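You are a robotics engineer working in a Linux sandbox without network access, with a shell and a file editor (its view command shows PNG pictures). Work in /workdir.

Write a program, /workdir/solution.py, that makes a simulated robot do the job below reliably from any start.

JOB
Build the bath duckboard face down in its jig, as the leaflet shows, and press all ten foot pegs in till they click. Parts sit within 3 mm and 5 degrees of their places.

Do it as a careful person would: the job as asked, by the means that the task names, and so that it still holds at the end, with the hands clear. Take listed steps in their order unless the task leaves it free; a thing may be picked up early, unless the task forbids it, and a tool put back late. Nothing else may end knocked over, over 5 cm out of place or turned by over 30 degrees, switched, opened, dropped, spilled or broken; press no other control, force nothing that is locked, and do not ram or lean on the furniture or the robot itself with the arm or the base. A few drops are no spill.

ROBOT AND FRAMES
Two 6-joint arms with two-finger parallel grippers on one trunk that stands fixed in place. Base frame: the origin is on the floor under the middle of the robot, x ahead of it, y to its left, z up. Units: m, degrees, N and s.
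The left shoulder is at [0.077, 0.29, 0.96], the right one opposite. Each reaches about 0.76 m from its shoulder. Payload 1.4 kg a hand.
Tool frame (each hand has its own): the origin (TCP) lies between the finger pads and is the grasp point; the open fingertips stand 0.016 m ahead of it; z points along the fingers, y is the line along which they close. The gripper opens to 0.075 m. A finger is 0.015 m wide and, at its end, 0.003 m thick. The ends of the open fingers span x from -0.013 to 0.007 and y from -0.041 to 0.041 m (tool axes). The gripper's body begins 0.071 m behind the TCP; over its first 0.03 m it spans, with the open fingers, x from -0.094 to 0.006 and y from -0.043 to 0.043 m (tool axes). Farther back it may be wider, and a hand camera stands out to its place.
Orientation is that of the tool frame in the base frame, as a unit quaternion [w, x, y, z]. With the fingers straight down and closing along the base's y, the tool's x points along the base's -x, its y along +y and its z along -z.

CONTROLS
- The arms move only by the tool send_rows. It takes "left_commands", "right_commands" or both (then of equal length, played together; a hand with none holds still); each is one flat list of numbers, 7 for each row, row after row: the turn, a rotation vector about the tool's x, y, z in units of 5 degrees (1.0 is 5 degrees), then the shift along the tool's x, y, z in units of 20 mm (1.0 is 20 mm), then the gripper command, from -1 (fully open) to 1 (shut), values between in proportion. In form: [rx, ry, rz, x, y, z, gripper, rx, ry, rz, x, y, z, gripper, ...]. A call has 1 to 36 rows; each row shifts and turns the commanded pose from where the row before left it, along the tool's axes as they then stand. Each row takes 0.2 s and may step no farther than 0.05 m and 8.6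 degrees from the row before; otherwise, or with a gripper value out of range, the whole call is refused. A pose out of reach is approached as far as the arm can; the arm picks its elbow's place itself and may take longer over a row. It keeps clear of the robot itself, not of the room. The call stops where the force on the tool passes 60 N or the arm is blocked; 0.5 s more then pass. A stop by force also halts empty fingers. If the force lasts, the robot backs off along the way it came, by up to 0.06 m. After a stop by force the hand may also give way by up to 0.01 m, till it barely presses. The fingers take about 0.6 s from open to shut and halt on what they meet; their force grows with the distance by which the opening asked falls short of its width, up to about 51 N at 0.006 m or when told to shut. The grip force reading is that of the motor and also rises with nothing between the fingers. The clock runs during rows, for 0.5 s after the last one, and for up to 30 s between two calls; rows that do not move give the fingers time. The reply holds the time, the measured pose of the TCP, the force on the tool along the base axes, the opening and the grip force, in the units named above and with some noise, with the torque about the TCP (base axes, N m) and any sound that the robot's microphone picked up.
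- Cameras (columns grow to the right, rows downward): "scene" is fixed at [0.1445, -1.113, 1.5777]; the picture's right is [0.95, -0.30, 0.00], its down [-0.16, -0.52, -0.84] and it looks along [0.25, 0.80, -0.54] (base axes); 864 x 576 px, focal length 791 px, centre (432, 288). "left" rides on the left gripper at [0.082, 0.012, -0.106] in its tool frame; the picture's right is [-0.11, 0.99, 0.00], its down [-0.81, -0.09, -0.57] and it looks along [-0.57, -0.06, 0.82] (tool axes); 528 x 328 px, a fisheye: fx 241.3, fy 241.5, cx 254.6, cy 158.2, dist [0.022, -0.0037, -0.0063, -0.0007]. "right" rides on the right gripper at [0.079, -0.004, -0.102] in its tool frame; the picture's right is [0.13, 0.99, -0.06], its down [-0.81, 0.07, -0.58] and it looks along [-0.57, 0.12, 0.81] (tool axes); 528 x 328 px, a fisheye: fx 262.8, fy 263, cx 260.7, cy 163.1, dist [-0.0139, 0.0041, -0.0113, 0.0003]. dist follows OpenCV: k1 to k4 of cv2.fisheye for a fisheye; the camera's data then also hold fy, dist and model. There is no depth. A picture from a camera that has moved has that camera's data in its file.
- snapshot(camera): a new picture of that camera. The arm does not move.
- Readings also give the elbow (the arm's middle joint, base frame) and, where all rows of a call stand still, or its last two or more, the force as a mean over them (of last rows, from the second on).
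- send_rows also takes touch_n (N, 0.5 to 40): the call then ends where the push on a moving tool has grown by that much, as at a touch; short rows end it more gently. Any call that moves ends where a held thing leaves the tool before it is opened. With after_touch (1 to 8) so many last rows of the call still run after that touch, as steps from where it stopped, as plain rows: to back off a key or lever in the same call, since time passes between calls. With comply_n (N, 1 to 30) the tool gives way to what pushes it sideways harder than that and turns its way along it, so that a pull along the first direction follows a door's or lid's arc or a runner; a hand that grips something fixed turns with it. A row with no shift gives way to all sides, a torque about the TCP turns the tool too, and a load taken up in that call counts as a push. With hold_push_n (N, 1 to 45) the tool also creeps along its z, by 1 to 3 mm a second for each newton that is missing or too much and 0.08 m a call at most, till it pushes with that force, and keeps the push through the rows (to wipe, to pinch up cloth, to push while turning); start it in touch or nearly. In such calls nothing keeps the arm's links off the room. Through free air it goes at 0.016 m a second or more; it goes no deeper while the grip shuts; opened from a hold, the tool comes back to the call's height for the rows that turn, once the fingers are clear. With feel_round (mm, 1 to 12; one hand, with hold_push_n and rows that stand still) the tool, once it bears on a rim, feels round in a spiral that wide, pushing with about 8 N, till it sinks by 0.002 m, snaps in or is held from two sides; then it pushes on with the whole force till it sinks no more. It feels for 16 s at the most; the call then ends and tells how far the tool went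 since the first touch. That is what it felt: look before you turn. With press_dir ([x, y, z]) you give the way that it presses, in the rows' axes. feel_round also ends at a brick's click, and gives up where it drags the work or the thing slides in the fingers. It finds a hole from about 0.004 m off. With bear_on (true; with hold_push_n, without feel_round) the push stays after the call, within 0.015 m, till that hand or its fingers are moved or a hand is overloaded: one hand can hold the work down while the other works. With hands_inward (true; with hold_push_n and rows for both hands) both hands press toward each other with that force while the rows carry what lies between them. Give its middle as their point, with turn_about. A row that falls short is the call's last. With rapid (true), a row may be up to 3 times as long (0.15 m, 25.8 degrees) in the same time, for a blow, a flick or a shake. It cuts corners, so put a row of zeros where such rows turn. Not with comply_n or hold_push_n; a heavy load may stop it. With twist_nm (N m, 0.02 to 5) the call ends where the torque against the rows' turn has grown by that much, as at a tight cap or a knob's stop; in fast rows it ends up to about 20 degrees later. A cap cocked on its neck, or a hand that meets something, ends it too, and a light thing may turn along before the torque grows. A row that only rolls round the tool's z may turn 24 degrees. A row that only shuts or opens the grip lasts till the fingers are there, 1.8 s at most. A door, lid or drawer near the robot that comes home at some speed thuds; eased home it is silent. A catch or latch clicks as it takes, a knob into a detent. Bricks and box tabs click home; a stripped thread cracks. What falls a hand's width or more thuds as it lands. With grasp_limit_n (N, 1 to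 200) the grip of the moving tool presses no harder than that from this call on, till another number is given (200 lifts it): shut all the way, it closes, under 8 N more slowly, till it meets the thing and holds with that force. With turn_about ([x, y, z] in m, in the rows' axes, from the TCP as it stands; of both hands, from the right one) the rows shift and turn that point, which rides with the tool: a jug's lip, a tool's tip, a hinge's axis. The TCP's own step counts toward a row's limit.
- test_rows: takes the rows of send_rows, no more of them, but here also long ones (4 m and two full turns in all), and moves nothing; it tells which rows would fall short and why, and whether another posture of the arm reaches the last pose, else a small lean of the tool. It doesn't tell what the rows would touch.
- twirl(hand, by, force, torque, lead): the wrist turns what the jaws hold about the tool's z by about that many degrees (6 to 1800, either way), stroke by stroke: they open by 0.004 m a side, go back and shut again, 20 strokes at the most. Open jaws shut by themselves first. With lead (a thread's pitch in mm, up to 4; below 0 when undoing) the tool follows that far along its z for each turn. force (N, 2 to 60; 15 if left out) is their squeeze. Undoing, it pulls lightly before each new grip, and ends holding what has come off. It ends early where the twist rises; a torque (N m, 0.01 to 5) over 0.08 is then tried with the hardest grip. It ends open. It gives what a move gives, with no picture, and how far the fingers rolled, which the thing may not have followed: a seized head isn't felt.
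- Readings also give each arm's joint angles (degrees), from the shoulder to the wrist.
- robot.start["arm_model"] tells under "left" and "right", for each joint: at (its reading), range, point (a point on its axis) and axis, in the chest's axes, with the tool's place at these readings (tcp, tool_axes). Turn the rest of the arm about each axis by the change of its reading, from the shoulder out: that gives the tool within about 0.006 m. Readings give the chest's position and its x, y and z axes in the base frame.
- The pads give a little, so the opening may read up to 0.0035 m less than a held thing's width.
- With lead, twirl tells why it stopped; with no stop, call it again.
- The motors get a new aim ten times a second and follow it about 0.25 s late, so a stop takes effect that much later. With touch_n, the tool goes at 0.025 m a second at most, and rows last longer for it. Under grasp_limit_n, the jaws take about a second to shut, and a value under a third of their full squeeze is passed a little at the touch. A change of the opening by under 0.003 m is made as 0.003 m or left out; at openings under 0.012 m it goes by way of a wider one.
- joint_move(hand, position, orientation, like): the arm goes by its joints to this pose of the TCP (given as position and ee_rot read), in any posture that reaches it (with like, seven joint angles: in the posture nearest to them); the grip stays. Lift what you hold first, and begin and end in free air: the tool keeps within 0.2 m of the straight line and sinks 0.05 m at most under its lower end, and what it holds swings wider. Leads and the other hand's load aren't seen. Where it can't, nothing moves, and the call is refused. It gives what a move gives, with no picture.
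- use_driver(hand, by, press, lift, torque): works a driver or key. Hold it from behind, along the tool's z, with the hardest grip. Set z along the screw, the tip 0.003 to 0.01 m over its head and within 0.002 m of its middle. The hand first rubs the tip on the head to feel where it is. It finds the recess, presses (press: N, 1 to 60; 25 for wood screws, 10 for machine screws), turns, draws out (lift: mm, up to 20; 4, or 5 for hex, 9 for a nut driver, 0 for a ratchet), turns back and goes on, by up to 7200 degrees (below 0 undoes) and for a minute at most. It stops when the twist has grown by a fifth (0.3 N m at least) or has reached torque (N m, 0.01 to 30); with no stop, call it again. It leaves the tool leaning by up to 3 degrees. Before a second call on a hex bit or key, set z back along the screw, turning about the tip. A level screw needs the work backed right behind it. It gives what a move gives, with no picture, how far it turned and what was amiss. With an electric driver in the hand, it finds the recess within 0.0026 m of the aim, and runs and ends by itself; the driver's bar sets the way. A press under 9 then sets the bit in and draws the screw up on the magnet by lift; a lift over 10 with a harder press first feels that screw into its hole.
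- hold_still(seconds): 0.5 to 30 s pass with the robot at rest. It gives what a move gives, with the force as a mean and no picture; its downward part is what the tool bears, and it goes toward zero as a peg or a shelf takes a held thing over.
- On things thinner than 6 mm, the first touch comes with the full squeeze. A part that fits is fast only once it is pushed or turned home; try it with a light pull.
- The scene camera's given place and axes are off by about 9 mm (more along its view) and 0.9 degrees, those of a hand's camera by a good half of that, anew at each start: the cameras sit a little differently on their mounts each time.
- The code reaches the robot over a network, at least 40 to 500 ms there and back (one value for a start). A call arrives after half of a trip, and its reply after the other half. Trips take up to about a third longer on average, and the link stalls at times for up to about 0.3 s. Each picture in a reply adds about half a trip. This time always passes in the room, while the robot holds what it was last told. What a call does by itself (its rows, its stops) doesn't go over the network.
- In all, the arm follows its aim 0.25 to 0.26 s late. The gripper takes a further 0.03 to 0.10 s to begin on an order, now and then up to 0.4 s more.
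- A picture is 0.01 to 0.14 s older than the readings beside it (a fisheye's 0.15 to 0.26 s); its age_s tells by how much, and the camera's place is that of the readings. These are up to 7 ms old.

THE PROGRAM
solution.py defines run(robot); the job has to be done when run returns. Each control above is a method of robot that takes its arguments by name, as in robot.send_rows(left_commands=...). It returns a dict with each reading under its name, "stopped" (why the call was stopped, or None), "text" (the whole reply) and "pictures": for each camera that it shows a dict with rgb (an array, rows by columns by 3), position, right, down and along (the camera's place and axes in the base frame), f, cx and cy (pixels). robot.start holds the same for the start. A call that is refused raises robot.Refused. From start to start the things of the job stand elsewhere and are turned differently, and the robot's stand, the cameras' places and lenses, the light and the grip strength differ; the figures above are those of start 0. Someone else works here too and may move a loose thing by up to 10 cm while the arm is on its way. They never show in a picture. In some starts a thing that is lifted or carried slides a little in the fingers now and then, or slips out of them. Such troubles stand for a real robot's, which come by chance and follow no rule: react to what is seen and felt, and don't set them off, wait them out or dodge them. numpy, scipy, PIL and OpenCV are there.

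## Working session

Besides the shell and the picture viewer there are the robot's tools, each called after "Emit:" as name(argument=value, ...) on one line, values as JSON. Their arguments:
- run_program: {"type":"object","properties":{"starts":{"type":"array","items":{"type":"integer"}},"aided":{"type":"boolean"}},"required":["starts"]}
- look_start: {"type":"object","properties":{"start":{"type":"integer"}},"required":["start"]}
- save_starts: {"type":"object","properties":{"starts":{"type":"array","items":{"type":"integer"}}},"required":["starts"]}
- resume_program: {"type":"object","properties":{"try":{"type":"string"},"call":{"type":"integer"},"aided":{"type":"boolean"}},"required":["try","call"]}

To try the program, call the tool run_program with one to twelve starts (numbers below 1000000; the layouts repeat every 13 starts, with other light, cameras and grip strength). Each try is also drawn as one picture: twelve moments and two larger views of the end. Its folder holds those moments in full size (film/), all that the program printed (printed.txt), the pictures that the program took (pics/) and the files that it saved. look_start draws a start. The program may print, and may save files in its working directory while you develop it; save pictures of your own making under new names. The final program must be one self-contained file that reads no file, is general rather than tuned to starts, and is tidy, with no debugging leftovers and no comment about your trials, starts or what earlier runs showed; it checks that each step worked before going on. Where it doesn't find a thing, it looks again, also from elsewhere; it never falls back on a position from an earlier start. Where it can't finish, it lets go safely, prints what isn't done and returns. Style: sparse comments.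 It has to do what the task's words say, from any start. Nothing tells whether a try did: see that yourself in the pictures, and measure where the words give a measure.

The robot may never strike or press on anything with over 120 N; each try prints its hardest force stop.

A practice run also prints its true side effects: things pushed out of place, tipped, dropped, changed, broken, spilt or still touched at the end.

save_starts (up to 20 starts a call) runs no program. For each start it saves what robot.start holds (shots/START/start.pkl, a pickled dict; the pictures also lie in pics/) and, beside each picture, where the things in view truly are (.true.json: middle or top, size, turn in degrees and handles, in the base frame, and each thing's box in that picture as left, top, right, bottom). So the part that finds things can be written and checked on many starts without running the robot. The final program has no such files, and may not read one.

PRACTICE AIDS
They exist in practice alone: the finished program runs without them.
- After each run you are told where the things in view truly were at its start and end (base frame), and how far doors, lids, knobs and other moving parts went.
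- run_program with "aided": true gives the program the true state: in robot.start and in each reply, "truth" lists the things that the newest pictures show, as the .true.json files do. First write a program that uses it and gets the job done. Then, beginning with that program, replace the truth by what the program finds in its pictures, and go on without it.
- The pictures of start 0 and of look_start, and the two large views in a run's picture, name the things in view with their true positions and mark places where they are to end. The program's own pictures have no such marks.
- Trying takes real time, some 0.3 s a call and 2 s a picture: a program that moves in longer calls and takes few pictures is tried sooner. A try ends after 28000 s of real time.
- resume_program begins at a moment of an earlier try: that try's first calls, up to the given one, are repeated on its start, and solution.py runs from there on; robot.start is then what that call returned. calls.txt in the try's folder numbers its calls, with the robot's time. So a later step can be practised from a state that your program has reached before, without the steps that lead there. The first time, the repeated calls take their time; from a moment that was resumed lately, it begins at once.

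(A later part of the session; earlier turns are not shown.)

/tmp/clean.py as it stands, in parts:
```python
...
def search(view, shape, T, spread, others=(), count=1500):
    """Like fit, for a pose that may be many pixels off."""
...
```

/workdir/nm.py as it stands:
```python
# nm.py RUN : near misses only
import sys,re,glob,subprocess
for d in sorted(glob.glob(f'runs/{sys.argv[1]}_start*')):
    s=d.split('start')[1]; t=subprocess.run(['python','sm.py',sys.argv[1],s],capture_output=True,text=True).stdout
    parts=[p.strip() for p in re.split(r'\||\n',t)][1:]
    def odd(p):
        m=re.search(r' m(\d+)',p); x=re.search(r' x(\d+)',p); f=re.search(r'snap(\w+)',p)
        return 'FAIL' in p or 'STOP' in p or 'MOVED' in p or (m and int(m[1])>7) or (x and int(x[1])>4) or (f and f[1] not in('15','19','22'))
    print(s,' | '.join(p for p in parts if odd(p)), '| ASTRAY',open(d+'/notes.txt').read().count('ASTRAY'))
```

Emit:
run_program(starts=[187,188,189,190,191,193,194,195])

```text
start 187: the program ran to its end; ended at 1363 s after 453 calls; force stops 0; side effects: none; picture: runs/055_start187/film.png
truly, at the start (base frame, m): duckboard jig middle [0.504, 0.227, 0.757], turned -66.0 degrees; cypress slat middle [0.444, 0.397, 0.749], turned -171.0 degrees; cypress slat middle [0.423, 0.451, 0.749], turned -166.0 degrees; cypress slat middle [0.416, 0.497, 0.749], turned 16.0 degrees; cypress slat middle [0.389, 0.568, 0.749], turned -165.0 degrees; cypress slat middle [0.395, 0.618, 0.749], turned -164.0 degrees; notched batten middle [0.324, 0.06, 0.744], turned -174.0 degrees; notched batten middle [0.531, -0.008, 0.751], turned 102.0 degrees; foot peg middle [0.456, -0.063, 0.762], turned -76.0 degrees; foot peg middle [0.452, -0.127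, 0.761], turned -54.0 degrees; foot peg middle [0.459, -0.158, 0.761], turned -19.0 degrees; foot peg middle [0.498, -0.052, 0.762], turned 39.0 degrees; foot peg middle [0.509, -0.095, 0.762], turned -16.0 degrees; foot peg middle [0.525, -0.158, 0.761], turned 144.0 degrees; foot peg middle [0.646, -0.032, 0.751], turned -106.0 degrees; foot peg middle [0.651, -0.105, 0.751], turned 157.0 degrees
truly, at the end (base frame, m): duckboard jig middle [0.503, 0.226, 0.757], turned -66.0 degrees; cypress slat middle [0.575, 0.258, 0.759], turned 114.0 degrees; cypress slat middle [0.43, 0.194, 0.759], turned 114.0 degrees; cypress slat middle [0.539, 0.242, 0.759], turned -66.0 degrees; cypress slat middle [0.466, 0.21, 0.759], turned 114.0 degrees; cypress slat middle [0.502, 0.226, 0.759], turned 114.0 degrees; notched batten middle [0.527, 0.17, 0.77], turned -66.0 degrees; notched batten middle [0.477, 0.282, 0.77], turned 114.0 degrees; foot peg middle [0.563, 0.186, 0.773], turned -23.0 degrees; foot peg middle [0.514, 0.298, 0.773], turned -4.0 degrees; foot peg middle [0.491, 0.154, 0.774], turned 6.0 degrees; foot peg middle [0.478, 0.282, 0.773], turned 78.0 degrees; foot peg middle [0.55, 0.314, 0.774], turned 23.0 degrees; foot peg middle [0.455, 0.138, 0.773], turned -102.0 degrees; foot peg middle [0.442, 0.266, 0.773], turned -138.0 degrees; foot peg middle [0.527, 0.17, 0.773], turned -148.0 degrees
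The duckboard is built, and all ten pegs have clicked.

start 188: the program ran to its end; ended at 1462 s after 453 calls; force stops 0; side effects: none; picture: runs/055_start188/film.png
truly, at the start (base frame, m): duckboard jig middle [0.512, 0.114, 0.753], turned -84.0 degrees; cypress slat middle [0.495, 0.279, 0.745], turned -180.0 degrees; cypress slat middle [0.517, 0.338, 0.745], turned 178.0 degrees; cypress slat middle [0.489, 0.402, 0.745], turned -180.0 degrees; cypress slat middle [0.498, 0.449, 0.745], turned 180.0 degrees; cypress slat middle [0.491, 0.502, 0.745], turned -178.0 degrees; notched batten middle [0.518, -0.056, 0.747], turned 92.0 degrees; notched batten middle [0.529, -0.097, 0.747], turned -85.0 degrees; foot peg middle [0.431, -0.163, 0.757], turned 97.0 degrees; foot peg middle [0.433, -0.207, 0.757], turned -81.0 degrees; foot peg middle [0.435, -0.251, 0.757], turned -88.0 degrees; foot peg middle [0.474, -0.162, 0.757], turned -51.0 degrees; foot peg middle [0.476, -0.205, 0.757], turned 176.0 degrees; foot peg middle [0.478, -0.249, 0.757], turned -88.0 degrees; foot peg middle [0.652, -0.142, 0.746], turned 171.0 degrees; foot peg middle [0.548, -0.33, 0.739], turned -29.0 degrees
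truly, at the end (base frame, m): duckboard jig middle [0.51, 0.113, 0.753], turned -84.0 degrees; cypress slat middle [0.549, 0.118, 0.754], turned 96.0 degrees; cypress slat middle [0.471, 0.109, 0.754], turned 96.0 degrees; cypress slat middle [0.51, 0.113, 0.754], turned 96.0 degrees; cypress slat middle [0.432, 0.104, 0.754], turned 96.0 degrees; cypress slat middle [0.588, 0.122, 0.754], turned 96.0 degrees; notched batten middle [0.503, 0.174, 0.765], turned 96.0 degrees; notched batten middle [0.516, 0.053, 0.765], turned -84.0 degrees; foot peg middle [0.464, 0.169, 0.768], turned 132.0 degrees; foot peg middle [0.516, 0.053, 0.769], turned -51.0 degrees; foot peg middle [0.425, 0.165, 0.769], turned -33.0 degrees; foot peg middle [0.438, 0.044, 0.769], turned -10.0 degrees; foot peg middle [0.477, 0.048, 0.768], turned -148.0 degrees; foot peg middle [0.556, 0.057, 0.769], turned -52.0 degrees; foot peg middle [0.542, 0.178, 0.768], turned -154.0 degrees; foot peg middle [0.581, 0.182, 0.768], turned 159.0 degrees
The duckboard is built, and all ten pegs have clicked.

start 189: the program ran to its end; ended at 1507 s after 498 calls; force stops 0; side effects: none; picture: runs/055_start189/film.png
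truly, at the start (base frame, m): duckboard jig middle [0.534, 0.099, 0.764], turned -95.0 degrees; cypress slat middle [0.525, 0.31, 0.755], turned 6.0 degrees; cypress slat middle [0.511, 0.364, 0.755], turned -178.0 degrees; cypress slat middle [0.519, 0.418, 0.755], turned -175.0 degrees; cypress slat middle [0.506, 0.483, 0.755], turned -3.0 degrees; cypress slat middle [0.424, 0.529, 0.755], turned -2.0 degrees; notched batten middle [0.286, -0.043, 0.749], turned -54.0 degrees; notched batten middle [0.535, -0.103, 0.757], turned 96.0 degrees; foot peg middle [0.414, -0.186, 0.767], turned -77.0 degrees; foot peg middle [0.438, -0.221, 0.768], turned -88.0 degrees; foot peg middle [0.44, -0.267, 0.768], turned 126.0 degrees; foot peg middle [0.481, -0.172, 0.768], turned 11.0 degrees; foot peg middle [0.483, -0.219, 0.768], turned 98.0 degrees; foot peg middle [0.485, -0.265, 0.768], turned -120.0 degrees; foot peg middle [0.64, -0.14, 0.757], turned 122.0 degrees; foot peg middle [0.608, -0.177, 0.757], turned 176.0 degrees
truly, at the end (base frame, m): duckboard jig middle [0.533, 0.099, 0.764], turned -95.0 degrees; cypress slat middle [0.491, 0.103, 0.765], turned -95.0 degrees; cypress slat middle [0.574, 0.096, 0.765], turned -95.0 degrees; cypress slat middle [0.449, 0.106, 0.765], turned 85.0 degrees; cypress slat middle [0.532, 0.1, 0.765], turned -95.0 degrees; cypress slat middle [0.615, 0.092, 0.765], turned 85.0 degrees; notched batten middle [0.538, 0.164, 0.777], turned 85.0 degrees; notched batten middle [0.527, 0.035, 0.777], turned 85.0 degrees; foot peg middle [0.621, 0.156, 0.78], turned -30.0 degrees; foot peg middle [0.568, 0.032, 0.78], turned -69.0 degrees; foot peg middle [0.526, 0.035, 0.781], turned 160.0 degrees; foot peg middle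 [0.61, 0.027, 0.78], turned 31.0 degrees; foot peg middle [0.485, 0.039, 0.78], turned 122.0 degrees; foot peg middle [0.444, 0.042, 0.78], turned -81.0 degrees; foot peg middle [0.455, 0.171, 0.78], turned 150.0 degrees; foot peg middle [0.58, 0.16, 0.78], turned 130.0 degrees
The duckboard is built, and all ten pegs have clicked.

start 190: the program ran to its end; ended at 1607 s after 552 calls; force stops 0; side effects: none; picture: runs/055_start190/film.png
truly, at the start (base frame, m): duckboard jig middle [0.5, 0.181, 0.753], turned -85.0 degrees; cypress slat middle [0.446, 0.358, 0.745], turned -165.0 degrees; cypress slat middle [0.437, 0.414, 0.745], turned 10.0 degrees; cypress slat middle [0.434, 0.462, 0.745], turned -169.0 degrees; cypress slat middle [0.417, 0.522, 0.745], turned -168.0 degrees; cypress slat middle [0.412, 0.585, 0.745], turned -172.0 degrees; notched batten middle [0.495, -0.005, 0.747], turned 100.0 degrees; notched batten middle [0.304, 0.027, 0.739], turned 175.0 degrees; foot peg middle [0.418, -0.107, 0.758], turned 4.0 degrees; foot peg middle [0.425, -0.152, 0.758], turned 70.0 degrees; foot peg middle [0.431, -0.196, 0.758], turned -159.0 degrees; foot peg middle [0.462, -0.101, 0.758], turned -141.0 degrees; foot peg middle [0.468, -0.145, 0.758], turned -130.0 degrees; foot peg middle [0.475, -0.19, 0.758], turned 155.0 degrees; foot peg middle [0.648, -0.087, 0.747], turned 69.0 degrees; foot peg middle [0.587, -0.05, 0.747], turned -45.0 degrees
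truly, at the end (base frame, m): duckboard jig middle [0.499, 0.181, 0.753], turned -85.0 degrees; cypress slat middle [0.419, 0.174, 0.755], turned 95.0 degrees; cypress slat middle [0.459, 0.177, 0.755], turned -85.0 degrees; cypress slat middle [0.538, 0.184, 0.755], turned 95.0 degrees; cypress slat middle [0.578, 0.188, 0.755], turned -85.0 degrees; cypress slat middle [0.499, 0.181, 0.755], turned 95.0 degrees; notched batten middle [0.493, 0.242, 0.766], turned 95.0 degrees; notched batten middle [0.503, 0.119, 0.766], turned -85.0 degrees; foot peg middle [0.504, 0.119, 0.769], turned 36.0 degrees; foot peg middle [0.424, 0.112, 0.77], turned -120.0 degrees; foot peg middle [0.584, 0.126, 0.769], turned -113.0 degrees; foot peg middle [0.464, 0.115, 0.77], turned -169.0 degrees; foot peg middle [0.544, 0.123, 0.769], turned 148.0 degrees; foot peg middle [0.493, 0.242, 0.769], turned -175.0 degrees; foot peg middle [0.573, 0.249, 0.769], turned 67.0 degrees; foot peg middle [0.533, 0.246, 0.77], turned 158.0 degrees
The duckboard is built, and all ten pegs have clicked.

start 191: the program ran to its end; ended at 1408 s after 447 calls; force stops 0; side effects: none; picture: runs/055_start191/film.png
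truly, at the start (base frame, m): duckboard jig middle [0.559, 0.102, 0.754], turned -163.0 degrees; cypress slat middle [0.536, 0.286, 0.745], turned -173.0 degrees; cypress slat middle [0.538, 0.338, 0.745], turned -176.0 degrees; cypress slat middle [0.536, 0.396, 0.745], turned -177.0 degrees; cypress slat middle [0.531, 0.449, 0.745], turned -174.0 degrees; cypress slat middle [0.519, 0.502, 0.745], turned -172.0 degrees; notched batten middle [0.584, -0.081, 0.747], turned 104.0 degrees; notched batten middle [0.588, -0.145, 0.747], turned 100.0 degrees; foot peg middle [0.516, -0.199, 0.758], turned 69.0 degrees; foot peg middle [0.522, -0.245, 0.758], turned -104.0 degrees; foot peg middle [0.529, -0.291, 0.758], turned -81.0 degrees; foot peg middle [0.56, -0.193, 0.758], turned 80.0 degrees; foot peg middle [0.567, -0.238, 0.758], turned -58.0 degrees; foot peg middle [0.574, -0.284, 0.758], turned -96.0 degrees; foot peg middle [0.706, -0.238, 0.747], turned -31.0 degrees; foot peg middle [0.635, -0.302, 0.747], turned 169.0 degrees
truly, at the end (base frame, m): duckboard jig middle [0.558, 0.102, 0.754], turned -163.0 degrees; cypress slat middle [0.569, 0.063, 0.755], turned -163.0 degrees; cypress slat middle [0.581, 0.023, 0.755], turned -163.0 degrees; cypress slat middle [0.545, 0.142, 0.755], turned -163.0 degrees; cypress slat middle [0.557, 0.102, 0.755], turned -163.0 degrees; cypress slat middle [0.533, 0.182, 0.755], turned -163.0 degrees; notched batten middle [0.496, 0.084, 0.767], turned -163.0 degrees; notched batten middle [0.618, 0.121, 0.767], turned -163.0 degrees; foot peg middle [0.595, 0.2, 0.77], turned 108.0 degrees; foot peg middle [0.508, 0.044, 0.771], turned -75.0 degrees; foot peg middle [0.472, 0.163, 0.771], turned -32.0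 degrees; foot peg middle [0.496, 0.084, 0.771], turned 110.0 degrees; foot peg middle [0.484, 0.124, 0.771], turned -24.0 degrees; foot peg middle [0.52, 0.005, 0.771], turned -71.0 degrees; foot peg middle [0.619, 0.121, 0.771], turned 170.0 degrees; foot peg middle [0.642, 0.042, 0.771], turned 99.0 degrees
The duckboard is built, and all ten pegs have clicked.

start 193: the program ran to its end; ended at 2665 s after 794 calls; force stops 0; side effects: none; picture: runs/055_start193/film.png
truly, at the start (base frame, m): duckboard jig middle [0.513, 0.11, 0.754], turned -90.0 degrees; cypress slat middle [0.521, 0.273, 0.746], turned 178.0 degrees; cypress slat middle [0.449, 0.328, 0.746], turned 3.0 degrees; cypress slat middle [0.503, 0.381, 0.746], turned -177.0 degrees; cypress slat middle [0.494, 0.437, 0.746], turned -174.0 degrees; cypress slat middle [0.498, 0.492, 0.746], turned -177.0 degrees; notched batten middle [0.469, -0.082, 0.748], turned -78.0 degrees; notched batten middle [0.34, 0.07, 0.74], turned 23.0 degrees; foot peg middle [0.437, -0.18, 0.758], turned -90.0 degrees; foot peg middle [0.439, -0.223, 0.758], turned -69.0 degrees; foot peg middle [0.441, -0.267, 0.758], turned 131.0 degrees; foot peg middle [0.48, -0.178, 0.758], turned -31.0 degrees; foot peg middle [0.482, -0.221, 0.758], turned -50.0 degrees; foot peg middle [0.484, -0.265, 0.758], turned 131.0 degrees; foot peg middle [0.632, -0.178, 0.747], turned -160.0 degrees; foot peg middle [0.654, -0.128, 0.747], turned 144.0 degrees
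truly, at the end (base frame, m): duckboard jig middle [0.513, 0.11, 0.754], turned -89.0 degrees; cypress slat middle [0.295, -0.162, 0.748], turned 111.0 degrees; cypress slat middle [0.403, -0.121, 0.769], turned 111.0 degrees; cypress slat middle [0.332, -0.149, 0.751], turned 110.0 degrees; cypress slat middle [0.367, -0.135, 0.762], turned -70.0 degrees; cypress slat middle [0.259, -0.175, 0.741], turned 110.0 degrees; notched batten middle [0.308, -0.092, 0.765], turned -70.0 degrees; notched batten middle [0.35, -0.206, 0.767], turned 110.0 degrees; foot peg middle [0.379, -0.065, 0.781], turned -44.0 degrees; foot peg middle [0.349, -0.206, 0.771], turned -11.0 degrees; foot peg middle [0.313, -0.219, 0.763], turned -159.0 degrees; foot peg middle [0.235, -0.119, 0.755], turned 23.0 degrees; foot peg middle [0.385, -0.192, 0.778], turned 3.0 degrees; foot peg middle [0.277, -0.233, 0.755], turned -153.0 degrees; foot peg middle [0.271, -0.106, 0.761], turned -155.0 degrees; foot peg middle [0.343, -0.079, 0.775], turned 172.0 degrees
Not in place: 1 peg(s)

start 194: the program ran to its end; ended at 1477 s after 449 calls; force stops 0; side effects: none; picture: runs/055_start194/film.png
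truly, at the start (base frame, m): duckboard jig middle [0.528, 0.011, 0.754], turned -102.0 degrees; cypress slat middle [0.567, 0.183, 0.746], turned 168.0 degrees; cypress slat middle [0.587, 0.256, 0.746], turned 167.0 degrees; cypress slat middle [0.59, 0.306, 0.746], turned 166.0 degrees; cypress slat middle [0.604, 0.361, 0.746], turned -9.0 degrees; cypress slat middle [0.618, 0.417, 0.746], turned 166.0 degrees; notched batten middle [0.472, -0.152, 0.748], turned 78.0 degrees; notched batten middle [0.459, -0.191, 0.748], turned 75.0 degrees; foot peg middle [0.363, -0.228, 0.758], turned 57.0 degrees; foot peg middle [0.353, -0.271, 0.758], turned 22.0 degrees; foot peg middle [0.342, -0.315, 0.758], turned -66.0 degrees; foot peg middle [0.406, -0.238, 0.758], turned 146.0 degrees; foot peg middle [0.395, -0.282, 0.758], turned -34.0 degrees; foot peg middle [0.385, -0.325, 0.758], turned -14.0 degrees; foot peg middle [0.411, -0.394, 0.74], turned -29.0 degrees; foot peg middle [0.451, -0.402, 0.74], turned -154.0 degrees
truly, at the end (base frame, m): duckboard jig middle [0.527, 0.01, 0.754], turned -102.0 degrees; cypress slat middle [0.605, -0.006, 0.755], turned 78.0 degrees; cypress slat middle [0.487, 0.018, 0.755], turned 78.0 degrees; cypress slat middle [0.527, 0.01, 0.755], turned 78.0 degrees; cypress slat middle [0.448, 0.026, 0.755], turned -102.0 degrees; cypress slat middle [0.566, 0.002, 0.755], turned 78.0 degrees; notched batten middle [0.539, 0.071, 0.767], turned 79.0 degrees; notched batten middle [0.514, -0.051, 0.767], turned 78.0 degrees; foot peg middle [0.553, -0.059, 0.77], turned 72.0 degrees; foot peg middle [0.475, -0.043, 0.77], turned 47.0 degrees; foot peg middle [0.435, -0.034, 0.77], turned -31.0 degrees; foot peg middle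 [0.46, 0.087, 0.77], turned -179.0 degrees; foot peg middle [0.593, -0.067, 0.77], turned -9.0 degrees; foot peg middle [0.514, -0.051, 0.77], turned 16.0 degrees; foot peg middle [0.5, 0.079, 0.77], turned 139.0 degrees; foot peg middle [0.539, 0.071, 0.77], turned -123.0 degrees
The duckboard is built, and all ten pegs have clicked.

start 195: the program ran to its end; ended at 1348 s after 421 calls; force stops 0; side effects: none; picture: runs/055_start195/film.png
truly, at the start (base frame, m): duckboard jig middle [0.567, 0.061, 0.767], turned -85.0 degrees; cypress slat middle [0.37, 0.131, 0.751], turned -92.0 degrees; cypress slat middle [0.555, 0.273, 0.759], turned 180.0 degrees; cypress slat middle [0.533, 0.326, 0.759], turned 177.0 degrees; cypress slat middle [0.528, 0.405, 0.759], turned -180.0 degrees; cypress slat middle [0.534, 0.454, 0.759], turned -178.0 degrees; notched batten middle [0.54, -0.126, 0.761], turned 86.0 degrees; notched batten middle [0.46, -0.178, 0.761], turned -88.0 degrees; foot peg middle [0.464, -0.247, 0.772], turned -90.0 degrees; foot peg middle [0.466, -0.292, 0.772], turned 45.0 degrees; foot peg middle [0.467, -0.338, 0.772], turned -88.0 degrees; foot peg middle [0.509, -0.245, 0.772], turned 10.0 degrees; foot peg middle [0.51, -0.291, 0.772], turned -132.0 degrees; foot peg middle [0.512, -0.336, 0.772], turned 178.0 degrees; foot peg middle [0.664, -0.231, 0.76], turned 160.0 degrees; foot peg middle [0.629, -0.313, 0.76], turned -142.0 degrees
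truly, at the end (base frame, m): duckboard jig middle [0.566, 0.06, 0.767], turned -85.0 degrees; cypress slat middle [0.647, 0.068, 0.769], turned -85.0 degrees; cypress slat middle [0.565, 0.06, 0.769], turned 95.0 degrees; cypress slat middle [0.606, 0.064, 0.769], turned 95.0 degrees; cypress slat middle [0.525, 0.057, 0.769], turned 95.0 degrees; cypress slat middle [0.484, 0.053, 0.769], turned 95.0 degrees; notched batten middle [0.559, 0.123, 0.78], turned 95.0 degrees; notched batten middle [0.571, -0.002, 0.78], turned -85.0 degrees; foot peg middle [0.571, -0.003, 0.784], turned -72.0 degrees; foot peg middle [0.612, 0.002, 0.784], turned 69.0 degrees; foot peg middle [0.49, -0.01, 0.783], turned -58.0 degrees; foot peg middle [0.478, 0.116, 0.784], turned 40.0 degrees; foot peg middle [0.519, 0.119, 0.784], turned -92.0 degrees; foot peg middle [0.53, -0.006, 0.784], turned -154.0 degrees; foot peg middle [0.6, 0.127, 0.783], turned 178.0 degrees; foot peg middle [0.652, 0.005, 0.783], turned -122.0 degrees
The duckboard is built, and all ten pegs have clicked.
```

```bash
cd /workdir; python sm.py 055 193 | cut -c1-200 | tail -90
```

```text
== 193 MOVED  | c52 s4l 2 STOP stopped in row 10 (left hand): the held thing left FAILED stopped in row 10 (left hand): the held thing left 
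 c66 p21 s4l 0.03 | c89 s4l 0 | c114 s4l 2 m3 z-0.8 | c133 s3l 0 m2 z-0.2 | c147 s2l 0 m4 z-0.1 | c165 s1l 0 m4 z-0.3 | c183 s0l 0 m3 z-0.8 | c201 b1l 0 m5 z0.0 | c221 b0l 1 m3 z0.3 | c253 p81 Ur t20 
 c548 p124 Ll t15 l0 o32>lay-by w23 | c566 p127 Lr t0 l0 o32>lay-by w14 | c585 p130 Ll t-35 l0 o32>7 w0 FAILED the fingers did not close on the peg 0.00 
 c596 p132 Ll t-35 l0 o32>7 w0 FAILED the fingers did not close on the peg 0.00 
 c621 p141 Ul t35 l0 o32>7 FAILED the peg is not where it was 32.00 
 c633 p144 Ul t50 l0 o32>7 FAILED the peg is not where it was 32.00 
 c745 p190 Ul t45 l0 o32>7 FAILED the hand did not get to the peg 32.20 
 c760 p193 Ll t-30 l0 o32>7 w14 x1 snapNone z-3.4 | c787 p197 Ul t25 l0 o32>7 FAILED the peg is not in its hole 32.80
```

```bash
cd /workdir && python nm.py 055 | cut -c1-200 | head -70
```

```text
187 c97 s1l 0 FAILED it is not where it was 48.20 | c233 p80 Ul t30 l0 o32>8 w14 x1 snap24 z-0.2 | c254 p83 Ur t40 l0 o32>3 w14 x1 snap24 z0.6 | ASTRAY 0
188 c337 p94 Lr t-33 l16 o32>8 w14 x1 snapNone z2.9 MOVED | c410 p105 Lr t30 l0 o32>lay-by FAILED the peg is not where it was 32.00 | ASTRAY 0
189 c182 p66 Ul t40 l0 o32>4 w15 x1 snap24 z-1.3 | c203 p69 Ul t35 l0 o32>5 w15 x6 snap24 z-1.6 | c242 p73 Ur t35 l0 o32>3 w15 x1 snap24 z-0.4 | c303 p82 Ur t30 l0 o32>2 w15 x1 snap24 z-0.4 | c337 p87
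190 c190 p71 Ul t20 l0 o32>7 w14 x2 snap24 z-3.2 | c215 p74 Ur t25 l0 o32>9 w14 x5 snap27 z-4.0 | c279 p81 Ur t30 l0 o32>8 w14 x6 snap24 z-2.8 | c322 p85 Ul t30 l0 o32>0 w14 x6 snap22 z-1.8 | c405 p94
191  | ASTRAY 0
193 c52 s4l 2 STOP stopped in row 10 (left hand): the held thing left FAILED stopped in row 10 (left hand): the held thing left | c253 p81 Ur t20 l0 o32>4 w14 x1 snap24 z-1.4 | c309 p90 Ur t35 l0 o32>
194 c224 p75 Ur t25 l0 o32>6 w14 x2 snap24 z-1.7 | c336 p92 Lr t-35 l0 o32>0 w14 x1 snap24 z-0.8 | ASTRAY 0
195  | ASTRAY 0
```

```bash
cd /workdir && python sm.py 055 193 | tr '|' '\n' | tail -32; grep -n "HOP" runs/055_start193/printed.txt | tail -22 | cut -c1-160
```

```text
 c89 s4l 0 
 c114 s4l 2 m3 z-0.8 
 c133 s3l 0 m2 z-0.2 
 c147 s2l 0 m4 z-0.1 
 c165 s1l 0 m4 z-0.3 
 c183 s0l 0 m3 z-0.8 
 c201 b1l 0 m5 z0.0 
 c221 b0l 1 m3 z0.3 
 c253 p81 Ur t20 l0 o32>4 w14 x1 snap24 z-1.4 
 c273 p84 Ur t25 l0 o32>3 w14 x1 snap22 z-1.1 
 c291 p87 Ur t30 l0 o32>2 w14 x1 snap22 z-0.7 
 c309 p90 Ur t35 l0 o32>1 w14 x1 snap24 z-0.1 
 c328 p93 Ul t35 l0 o32>9 w14 x1 snap24 z-0.9 
 c349 p96 Ul t40 l0 o32>5 w14 x1 snap22 z-1.0 
 c368 p99 Lr t40 l0 o32>lay-by w14 
 c386 p101 Ll t-35 l0 o32>8 w14 x2 snap22 z-0.3 
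 c408 p104 Lr t35 l0 o32>lay-by w14 
 c428 p107 Ll t-35 l0 o32>6 w14 x1 snap22 z-0.2 
 c448 p110 Lr t20 l0 o46>lay-by w28 
 c463 p112 Lr t-35 l0 o32>0 w14 x1 snap22 z-0.7 
 c481 p115 Lr t30 l-8 o32>lay-by w16 
 c497 p117 Ll t-35 l8 o32>7 w14 x6 STOP stopped in row 6 (left hand): the arm was blocked; snapNone z15.6 
 c541 p122 Ul t20 l0 o32>7 FAILED the peg is not in its hole 32.50 
 c548 p124 Ll t15 l0 o32>lay-by w23 
 c566 p127 Lr t0 l0 o32>lay-by w14 
 c585 p130 Ll t-35 l0 o32>7 w0 FAILED the fingers did not close on the peg 0.00 
 c596 p132 Ll t-35 l0 o32>7 w0 FAILED the fingers did not close on the peg 0.00 
 c621 p141 Ul t35 l0 o32>7 FAILED the peg is not where it was 32.00 
 c633 p144 Ul t50 l0 o32>7 FAILED the peg is not where it was 32.00 
 c745 p190 Ul t45 l0 o32>7 FAILED the hand did not get to the peg 32.20 
 c760 p193 Ll t-30 l0 o32>7 w14 x1 snapNone z-3.4 
 c787 p197 Ul t25 l0 o32>7 FAILED the peg is not in its hole 32.80
```

View /workdir/runs/055_start193/film.png

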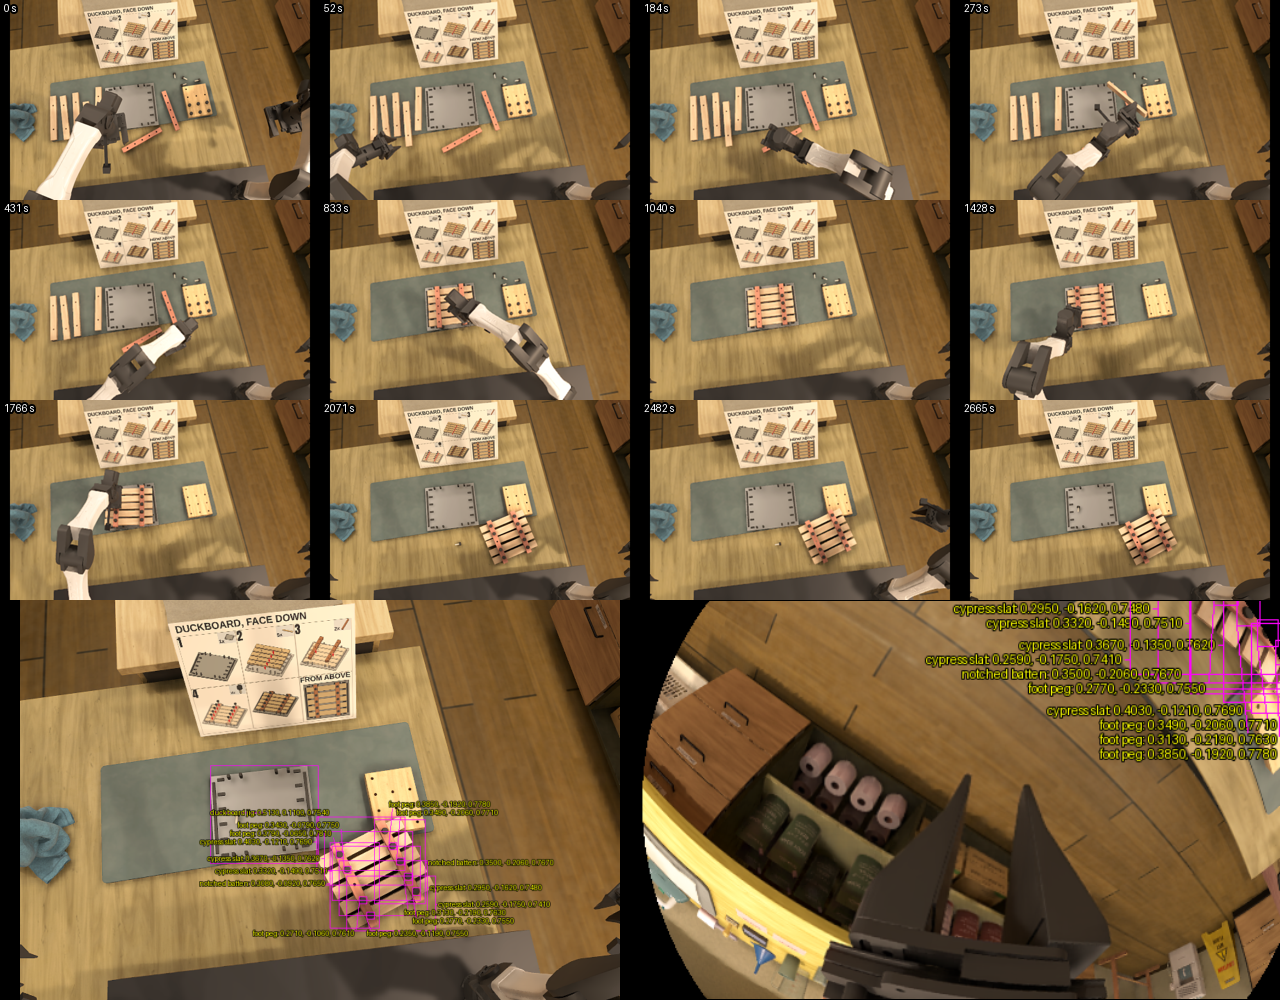

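```bash
cd /workdir && n=$(grep -n "c497" runs/055_start193/printed.txt | head -1 | cut -d: -f1); m=$(grep -n "c585" runs/055_start193/printed.txt | head -1 | cut -d: -f1); sed -n "${n},${m}p" runs/055_start193/printed.txt | grep -v "  jig\|  slack\|refit block" | cut -c1-210
```

```text
sed: -e expression #1, char 1: unknown command: ','
```

```bash
cd /workdir && cat show.py | head -30; python show.py runs/055_start193 3 1 - 118 119 120 121 122 123 124 125 126
```

```text
# show.py START|RUNDIR cols zoom [c(rop)|r(aw)|-] pic numbers...
from dev import *
K=kept(sys.argv[1]); z=float(sys.argv[3]); o=sys.argv[4]; ims=[]
for a in sys.argv[5:]:
  for i in (range(int(a.split(':')[0]),min(len(K),int(a.split(':')[1])+1)) if ':' in a else [int(a)]):
    v,th,s=K[i][:3]; im=draw(v,[] if 'r' in o else [(shape_of(k,s),T) for k,T in th],z)
    if v.dist is None: im=cv2.resize(im,None,fx=.57,fy=.57,interpolation=cv2.INTER_AREA)
    if 'c' in o: im=im[int(80*z):int(240*z),int(165*z):int(355*z)]
    im=im.copy(); cv2.putText(im,str(i),(4,20),0,.7,(0,255,0),2); ims.append(im)
mont(ims,'v/a.png',int(sys.argv[2]))Traceback (most recent call last):
  File "/workdir/show.py", line 3, in <module>
    K=kept(sys.argv[1]); z=float(sys.argv[3]); o=sys.argv[4]; ims=[]
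  File "/workdir/dev.py", line 39, in kept
    K=unflat(pickle.load(open(rundir(r)+'/kept.pkl','rb')))
                         ~~~~^^^^^^^^^^^^^^^^^^^^^^^^^^^^
FileNotFoundError: [Errno 2] No such file or directory: '/workdir/runs/runs/055_start193/kept.pkl'
```

```bash
cd /workdir && cat > lg.py <<'E'
# lg.py RUN_startS first last : log between two call numbers
import sys,re
for l in open(f'runs/{sys.argv[1]}/printed.txt'):
    m=re.match(r'\D*(\d+)',l)
    if m and int(sys.argv[2])<=int(m.group(1))<=int(sys.argv[3]) and not re.search(r'  jig|  slack|refit block',l): print(l.rstrip()[:200])
E
head -c 600 runs/055_start193/printed.txt; python show.py 055_start193 3 1 - 118 119 120 121 122 123 124 125 126
```

```text
Not in place: 1 peg(s)
```

```bash
cd /workdir && ls runs/055_start193; cat sm.py | head -12; head -5 runs/055_start193/log.txt
```

```text
batten.pkl
calls.txt
film
film.png
kept.pkl
notes.txt
peg1.pkl
peg2.pkl
peg3.pkl
peg4.pkl
peg5.pkl
peg6.pkl
peg7.pkl
peg8.pkl
peg9.pkl
pics
printed.txt
slat.pkl
solution.py
# sm.py RUN START... : compact story of each try
import sys,re,glob
for s in sys.argv[2:]:
    out=[];tries=miss=0;push=None
    for l in open(glob.glob(f'runs/{sys.argv[1]}_start{s}')[0]+'/notes.txt'):
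        w=l.split()
        if len(w)<4 or not re.match(r'c\d+$',w[0]): out.append(l.strip()[:100]); continue
        k=w[3]; nums=lambda: [float(x) for x in re.findall(r'-?\d+\.?\d*',' '.join(w[4:]))]
        if k=='plan': out.append(f"\n {w[0]} {w[2]} {w[4][0]}{w[5]}{w[6][0]} {w[7]}" if not out or 'FAIL' in out[-1] else f"| {w[0]} {w[4][0]}{w[5]}{w[6][0]} {float(w[7]):.0f}"); miss=0
        elif k=='miss': miss+=1
        elif k=='LEFT': out.append(f"m{miss} z{nums()[5]:.1f}")
        elif k=='HOP': out.append(f"\n {w[0]} {w[2]} {w[4]}{w[8][0]} t{float(w[10]):.0f} l{float(w[12]):.0f} o{float(w[14]):.0f}>{w[15]}"); tries=0head: cannot open 'runs/055_start193/log.txt' for reading: No such file or directory
```

View /workdir/v/a.png

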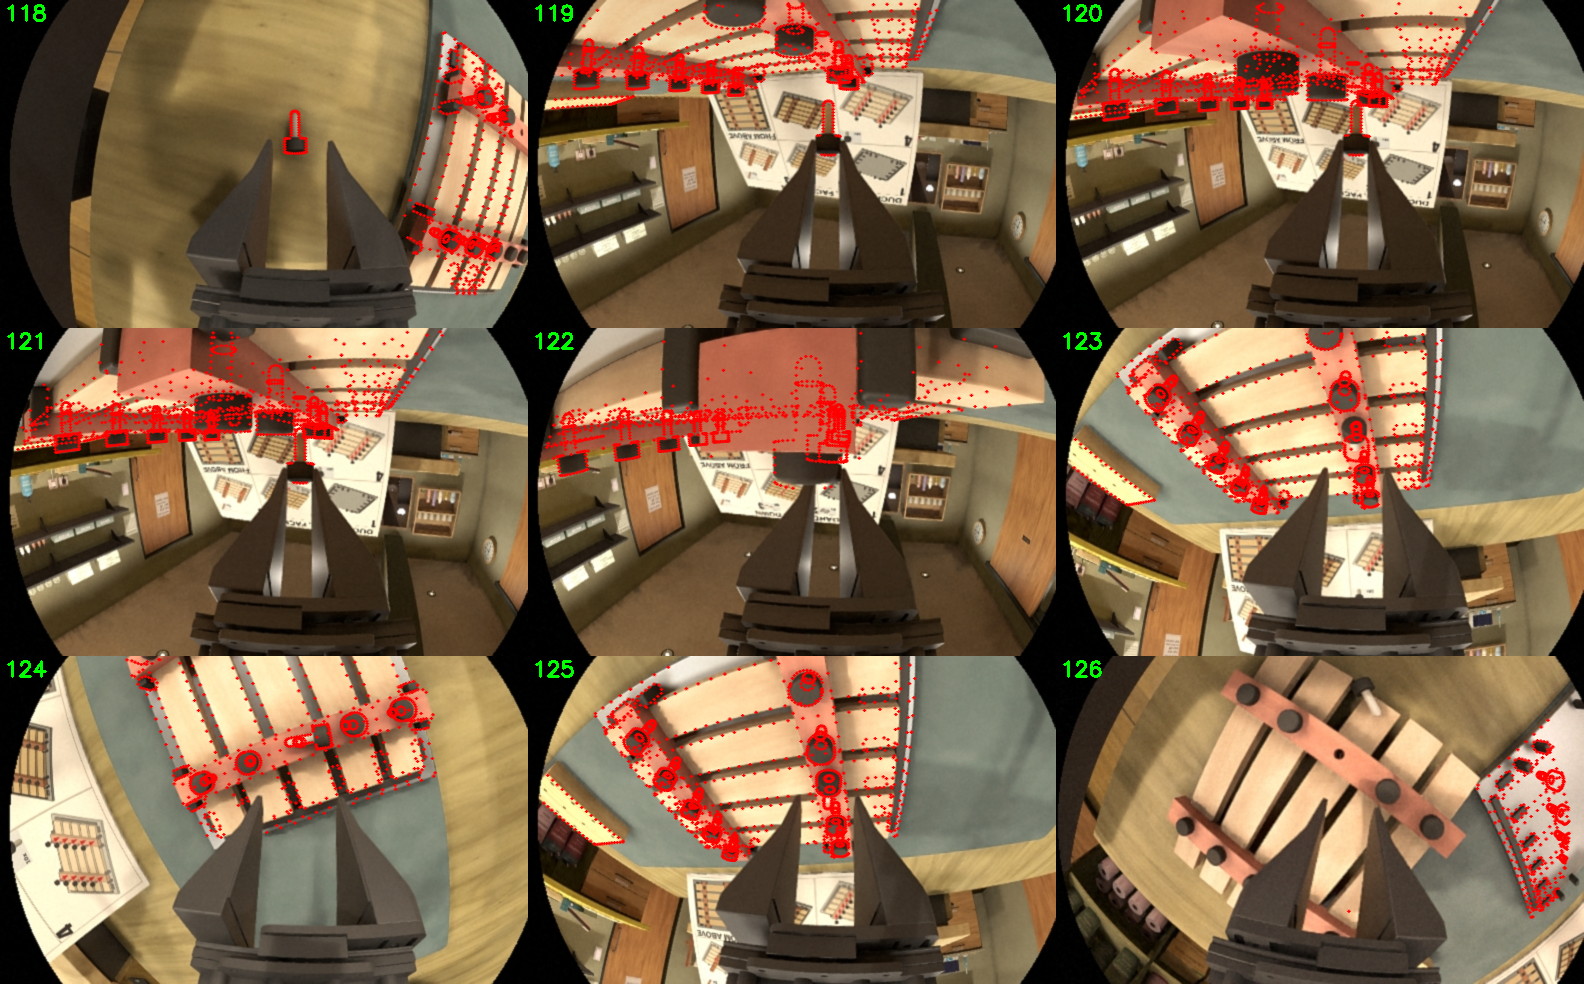

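```bash
cd /workdir && sed -i 's/printed.txt/notes.txt/' lg.py && python lg.py 055_start193 481 566
```

```text
c481 t1543 p115 CHECKPOINT peg9
c481 t1543 p115 routes [11.8]
c481 t1543 p115 HOP L [612.5 -253.4 748.9] right tilt 29.68 lean -8.00 open 32.00 lay-by
c483 t1556 p116   refit peg 0.89 41 [-0.30 2.5 0.00 2.3 0.26 -1.4]
c485 t1562 p116 at grasp [-0.38 -0.37 -0.02 -1.6 0.90 1.2] dz -0.39
c486 t1564 p116 closed 16.10
c486 t1564 p116 hold [3.8 0.00 9.5] -60.85
c487 t1566 p116 drawn [2.0 0.77 30.9]
c487 t1566 p116 put 0.02 tilt 29.15 lean 0.00 q [54.2 41.8 105.4 8.0 18.9 -27.9]
c490 t1578 p116 laid [0.37 -1.4 2.1] [290.4 78.9 743.4] [0.00 1.00 -0.00]
c497 t1600 p117 found peg L [290.0 79.8 746.2] [-0.30 0.95 0.10] 0.82 45
c497 t1600 p117 routes [9.4]
c497 t1600 p117 HOP L [291.5 75.0 745.7] left tilt -34.61 lean 8.00 open 32.00 7
c500 t1617 p118   refit peg 0.84 47 [2.8 -2.6 -0.00 -2.4 0.09 -0.23]
c502 t1624 p118 at grasp [0.04 0.27 0.02 0.92 -1.3 0.69] dz -0.22
c503 t1626 p118 closed 14.00
c503 t1626 p118 hold [4.6 0.00 14.4] 62.65
c504 t1628 p118 drawn [0.01 1.0 33.2]
c504 t1628 p118 put 0.00 tilt 62.65 lean 0.00 q [-16.8 34.1 138.7 -57.9 0.25 3.7]
c507 t1638 p119   refit peg 0.68 23 [-0.28 1.3 0.00 -0.35 -0.04 -0.65]
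c507 t1638 p119   refit batten 0.91 32 [-0.02 -0.01 -0.06 -0.19 -0.33 -0.06]
c507 t1638 p119 hold [5.4 -0.06 14.3] 63.91
c507 t1638 p119 put 0.00 tilt 63.90 lean 0.00 q [-17.0 34.8 139.4 -60.5 0.50 4.0]
c509 t1642 p120   refit peg 0.69 24 [-0.02 0.27 0.00 0.01 0.03 -0.04]
c509 t1642 p120   refit peg 0.68 25 [-0.02 0.94 0.00 -0.38 0.02 -0.23]
c509 t1642 p120   refit batten 0.89 34 [-0.01 -0.03 -0.02 0.00 0.05 0.17]
c509 t1642 p120 hold [5.4 -0.03 14.3] 64.18
c510 t1645 p120 try [0.00 0.00] [1.0 0.00] above [2.2 1.6 8.0] landed [4.3 0.61 -2.3]
c511 t1647 p120 deeper [4.7 0.24 -4.7]
c514 t1653 p120 try [-1.0 0.00] [1.5 0.27] above [-2.8 -0.02 6.4] landed [0.35 0.19 -3.0]
c515 t1655 p120 deeper [1.7 -0.84 -5.1]
c518 t1662 p120 try [-2.5 0.00] [2.1 0.36] above [-3.2 0.18 5.2] landed [0.64 0.18 -3.0]
c519 t1664 p120 deeper [1.3 0.19 -5.0]
c522 t1670 p120 try [2.0 -1.0] [2.6 0.44] above [1.6 -3.0 11.7] landed [3.0 -2.3 -3.2]
c523 t1672 p120 deeper [2.6 -2.7 -5.1]
c526 t1676 p121   refit peg 0.74 25 [0.01 0.74 -0.00 -0.01 0.01 -0.15]
c526 t1676 p121   refit peg 0.79 27 [-0.13 2.0 0.00 1.2 0.05 0.06]
c526 t1676 p121   refit batten 0.80 28 [0.01 -0.00 0.01 0.03 -0.22 0.16]
c526 t1676 p121 hold [5.6 -0.02 14.3] 64.92
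c527 t1679 p121 try [-0.50 -1.5] [3.0 -0.13] above [-2.8 0.29 4.9] landed [0.33 -0.21 -3.2]
c528 t1681 p121 deeper [0.21 -1.2 -5.3]
c531 t1687 p121 try [-3.0 -0.50] [3.4 0.45] above [-6.9 -0.75 6.9] landed [-7.4 -1.3 -7.6]
c532 t1689 p121 deeper [-9.6 -0.31 -9.1]
c533 t1693 p121 push 15 [-11.1 -1.8 4.9] [-8.6 0.47 22.0]  0
c534 t1696 p121 push 19 [-13.4 -2.5 -0.88] [-7.0 0.03 23.5]  0
c535 t1700 p121 push 22 [-15.6 -3.1 -3.7] [-7.3 0.04 27.0]  0
c536 t1703 p121 push 24 [-15.4 -3.0 -3.3] [-5.4 0.60 24.1]  0
c537 t1706 p121 push 24 [-15.3 -1.3 -3.5] [-2.0 -0.05 25.2]  0
c538 t1708 p121 SAID stopped in row 6 (left hand): the arm was blocked; the commanded pose is now the measured one
c538 t1708 p121 STOP stopped in row 6 (left hand): the arm was blocked; the commanded pose is now the measured one
c538 t1708 p121 eased [-2.4 -2.5 15.6]
c539 t1708 p122   refit peg 0.00 0 [0.00 0.00 0.00 0.00 0.00 0.00]
c541 t1712 p122 HOP U [503.5 172.6 792.2] left tilt 20.00 lean 0.00 open 32.00 7
c544 t1724 p123   refit batten 0.77 24 [0.00 -0.01 -0.01 0.03 0.34 -0.02]
c544 t1724 p123   refit peg 0.22 8 [-0.12 0.04 0.00 0.07 0.07 0.81]
c544 t1724 p123 FAILED the peg is not in its hole 32.50
c548 t1734 p124 found peg L [488.9 173.6 782.8] [0.99 -0.14 0.00] 0.96 53
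c548 t1734 p124 routes [41.5]
c548 t1734 p124 HOP L [484.0 174.4 782.8] left tilt 15.00 lean 0.00 open 32.00 lay-by
c550 t1752 p125   refit peg 0.78 38 [-0.36 0.09 0.00 1.0 0.19 -2.0]
c552 t1758 p125 at grasp [0.05 0.28 0.15 0.37 -0.11 3.1] dz -3.10
c553 t1760 p125 closed 22.60
c553 t1760 p125 hold [-9.3 9.9 7.9] -90.00
c554 t1763 p125 drawn [4.3 2.7 27.7]
c555 t1766 p125 drawn [-1.9 4.6 29.7]
c555 t1766 p125 put 0.06 tilt -15.00 lean 0.00 q [-50.7 64.2 63.0 56.8 -15.6 -60.0]
c557 t1775 p125 laid [13.6 -7.1 32.0] [303.7 -87.7 772.8] [0.28 -0.96 0.05]
c564 t1796 p126 found peg L [277.6 -45.1 748.9] [0.97 -0.21 0.15] 0.82 46
c566 t1802 p127 found peg L [277.6 -46.6 749.2] [0.97 -0.20 0.15] 0.82 45
c566 t1802 p127 routes [40.7]
c566 t1802 p127 HOP L [272.8 -45.6 748.5] right tilt 0.00 lean 0.00 open 32.00 lay-by
```

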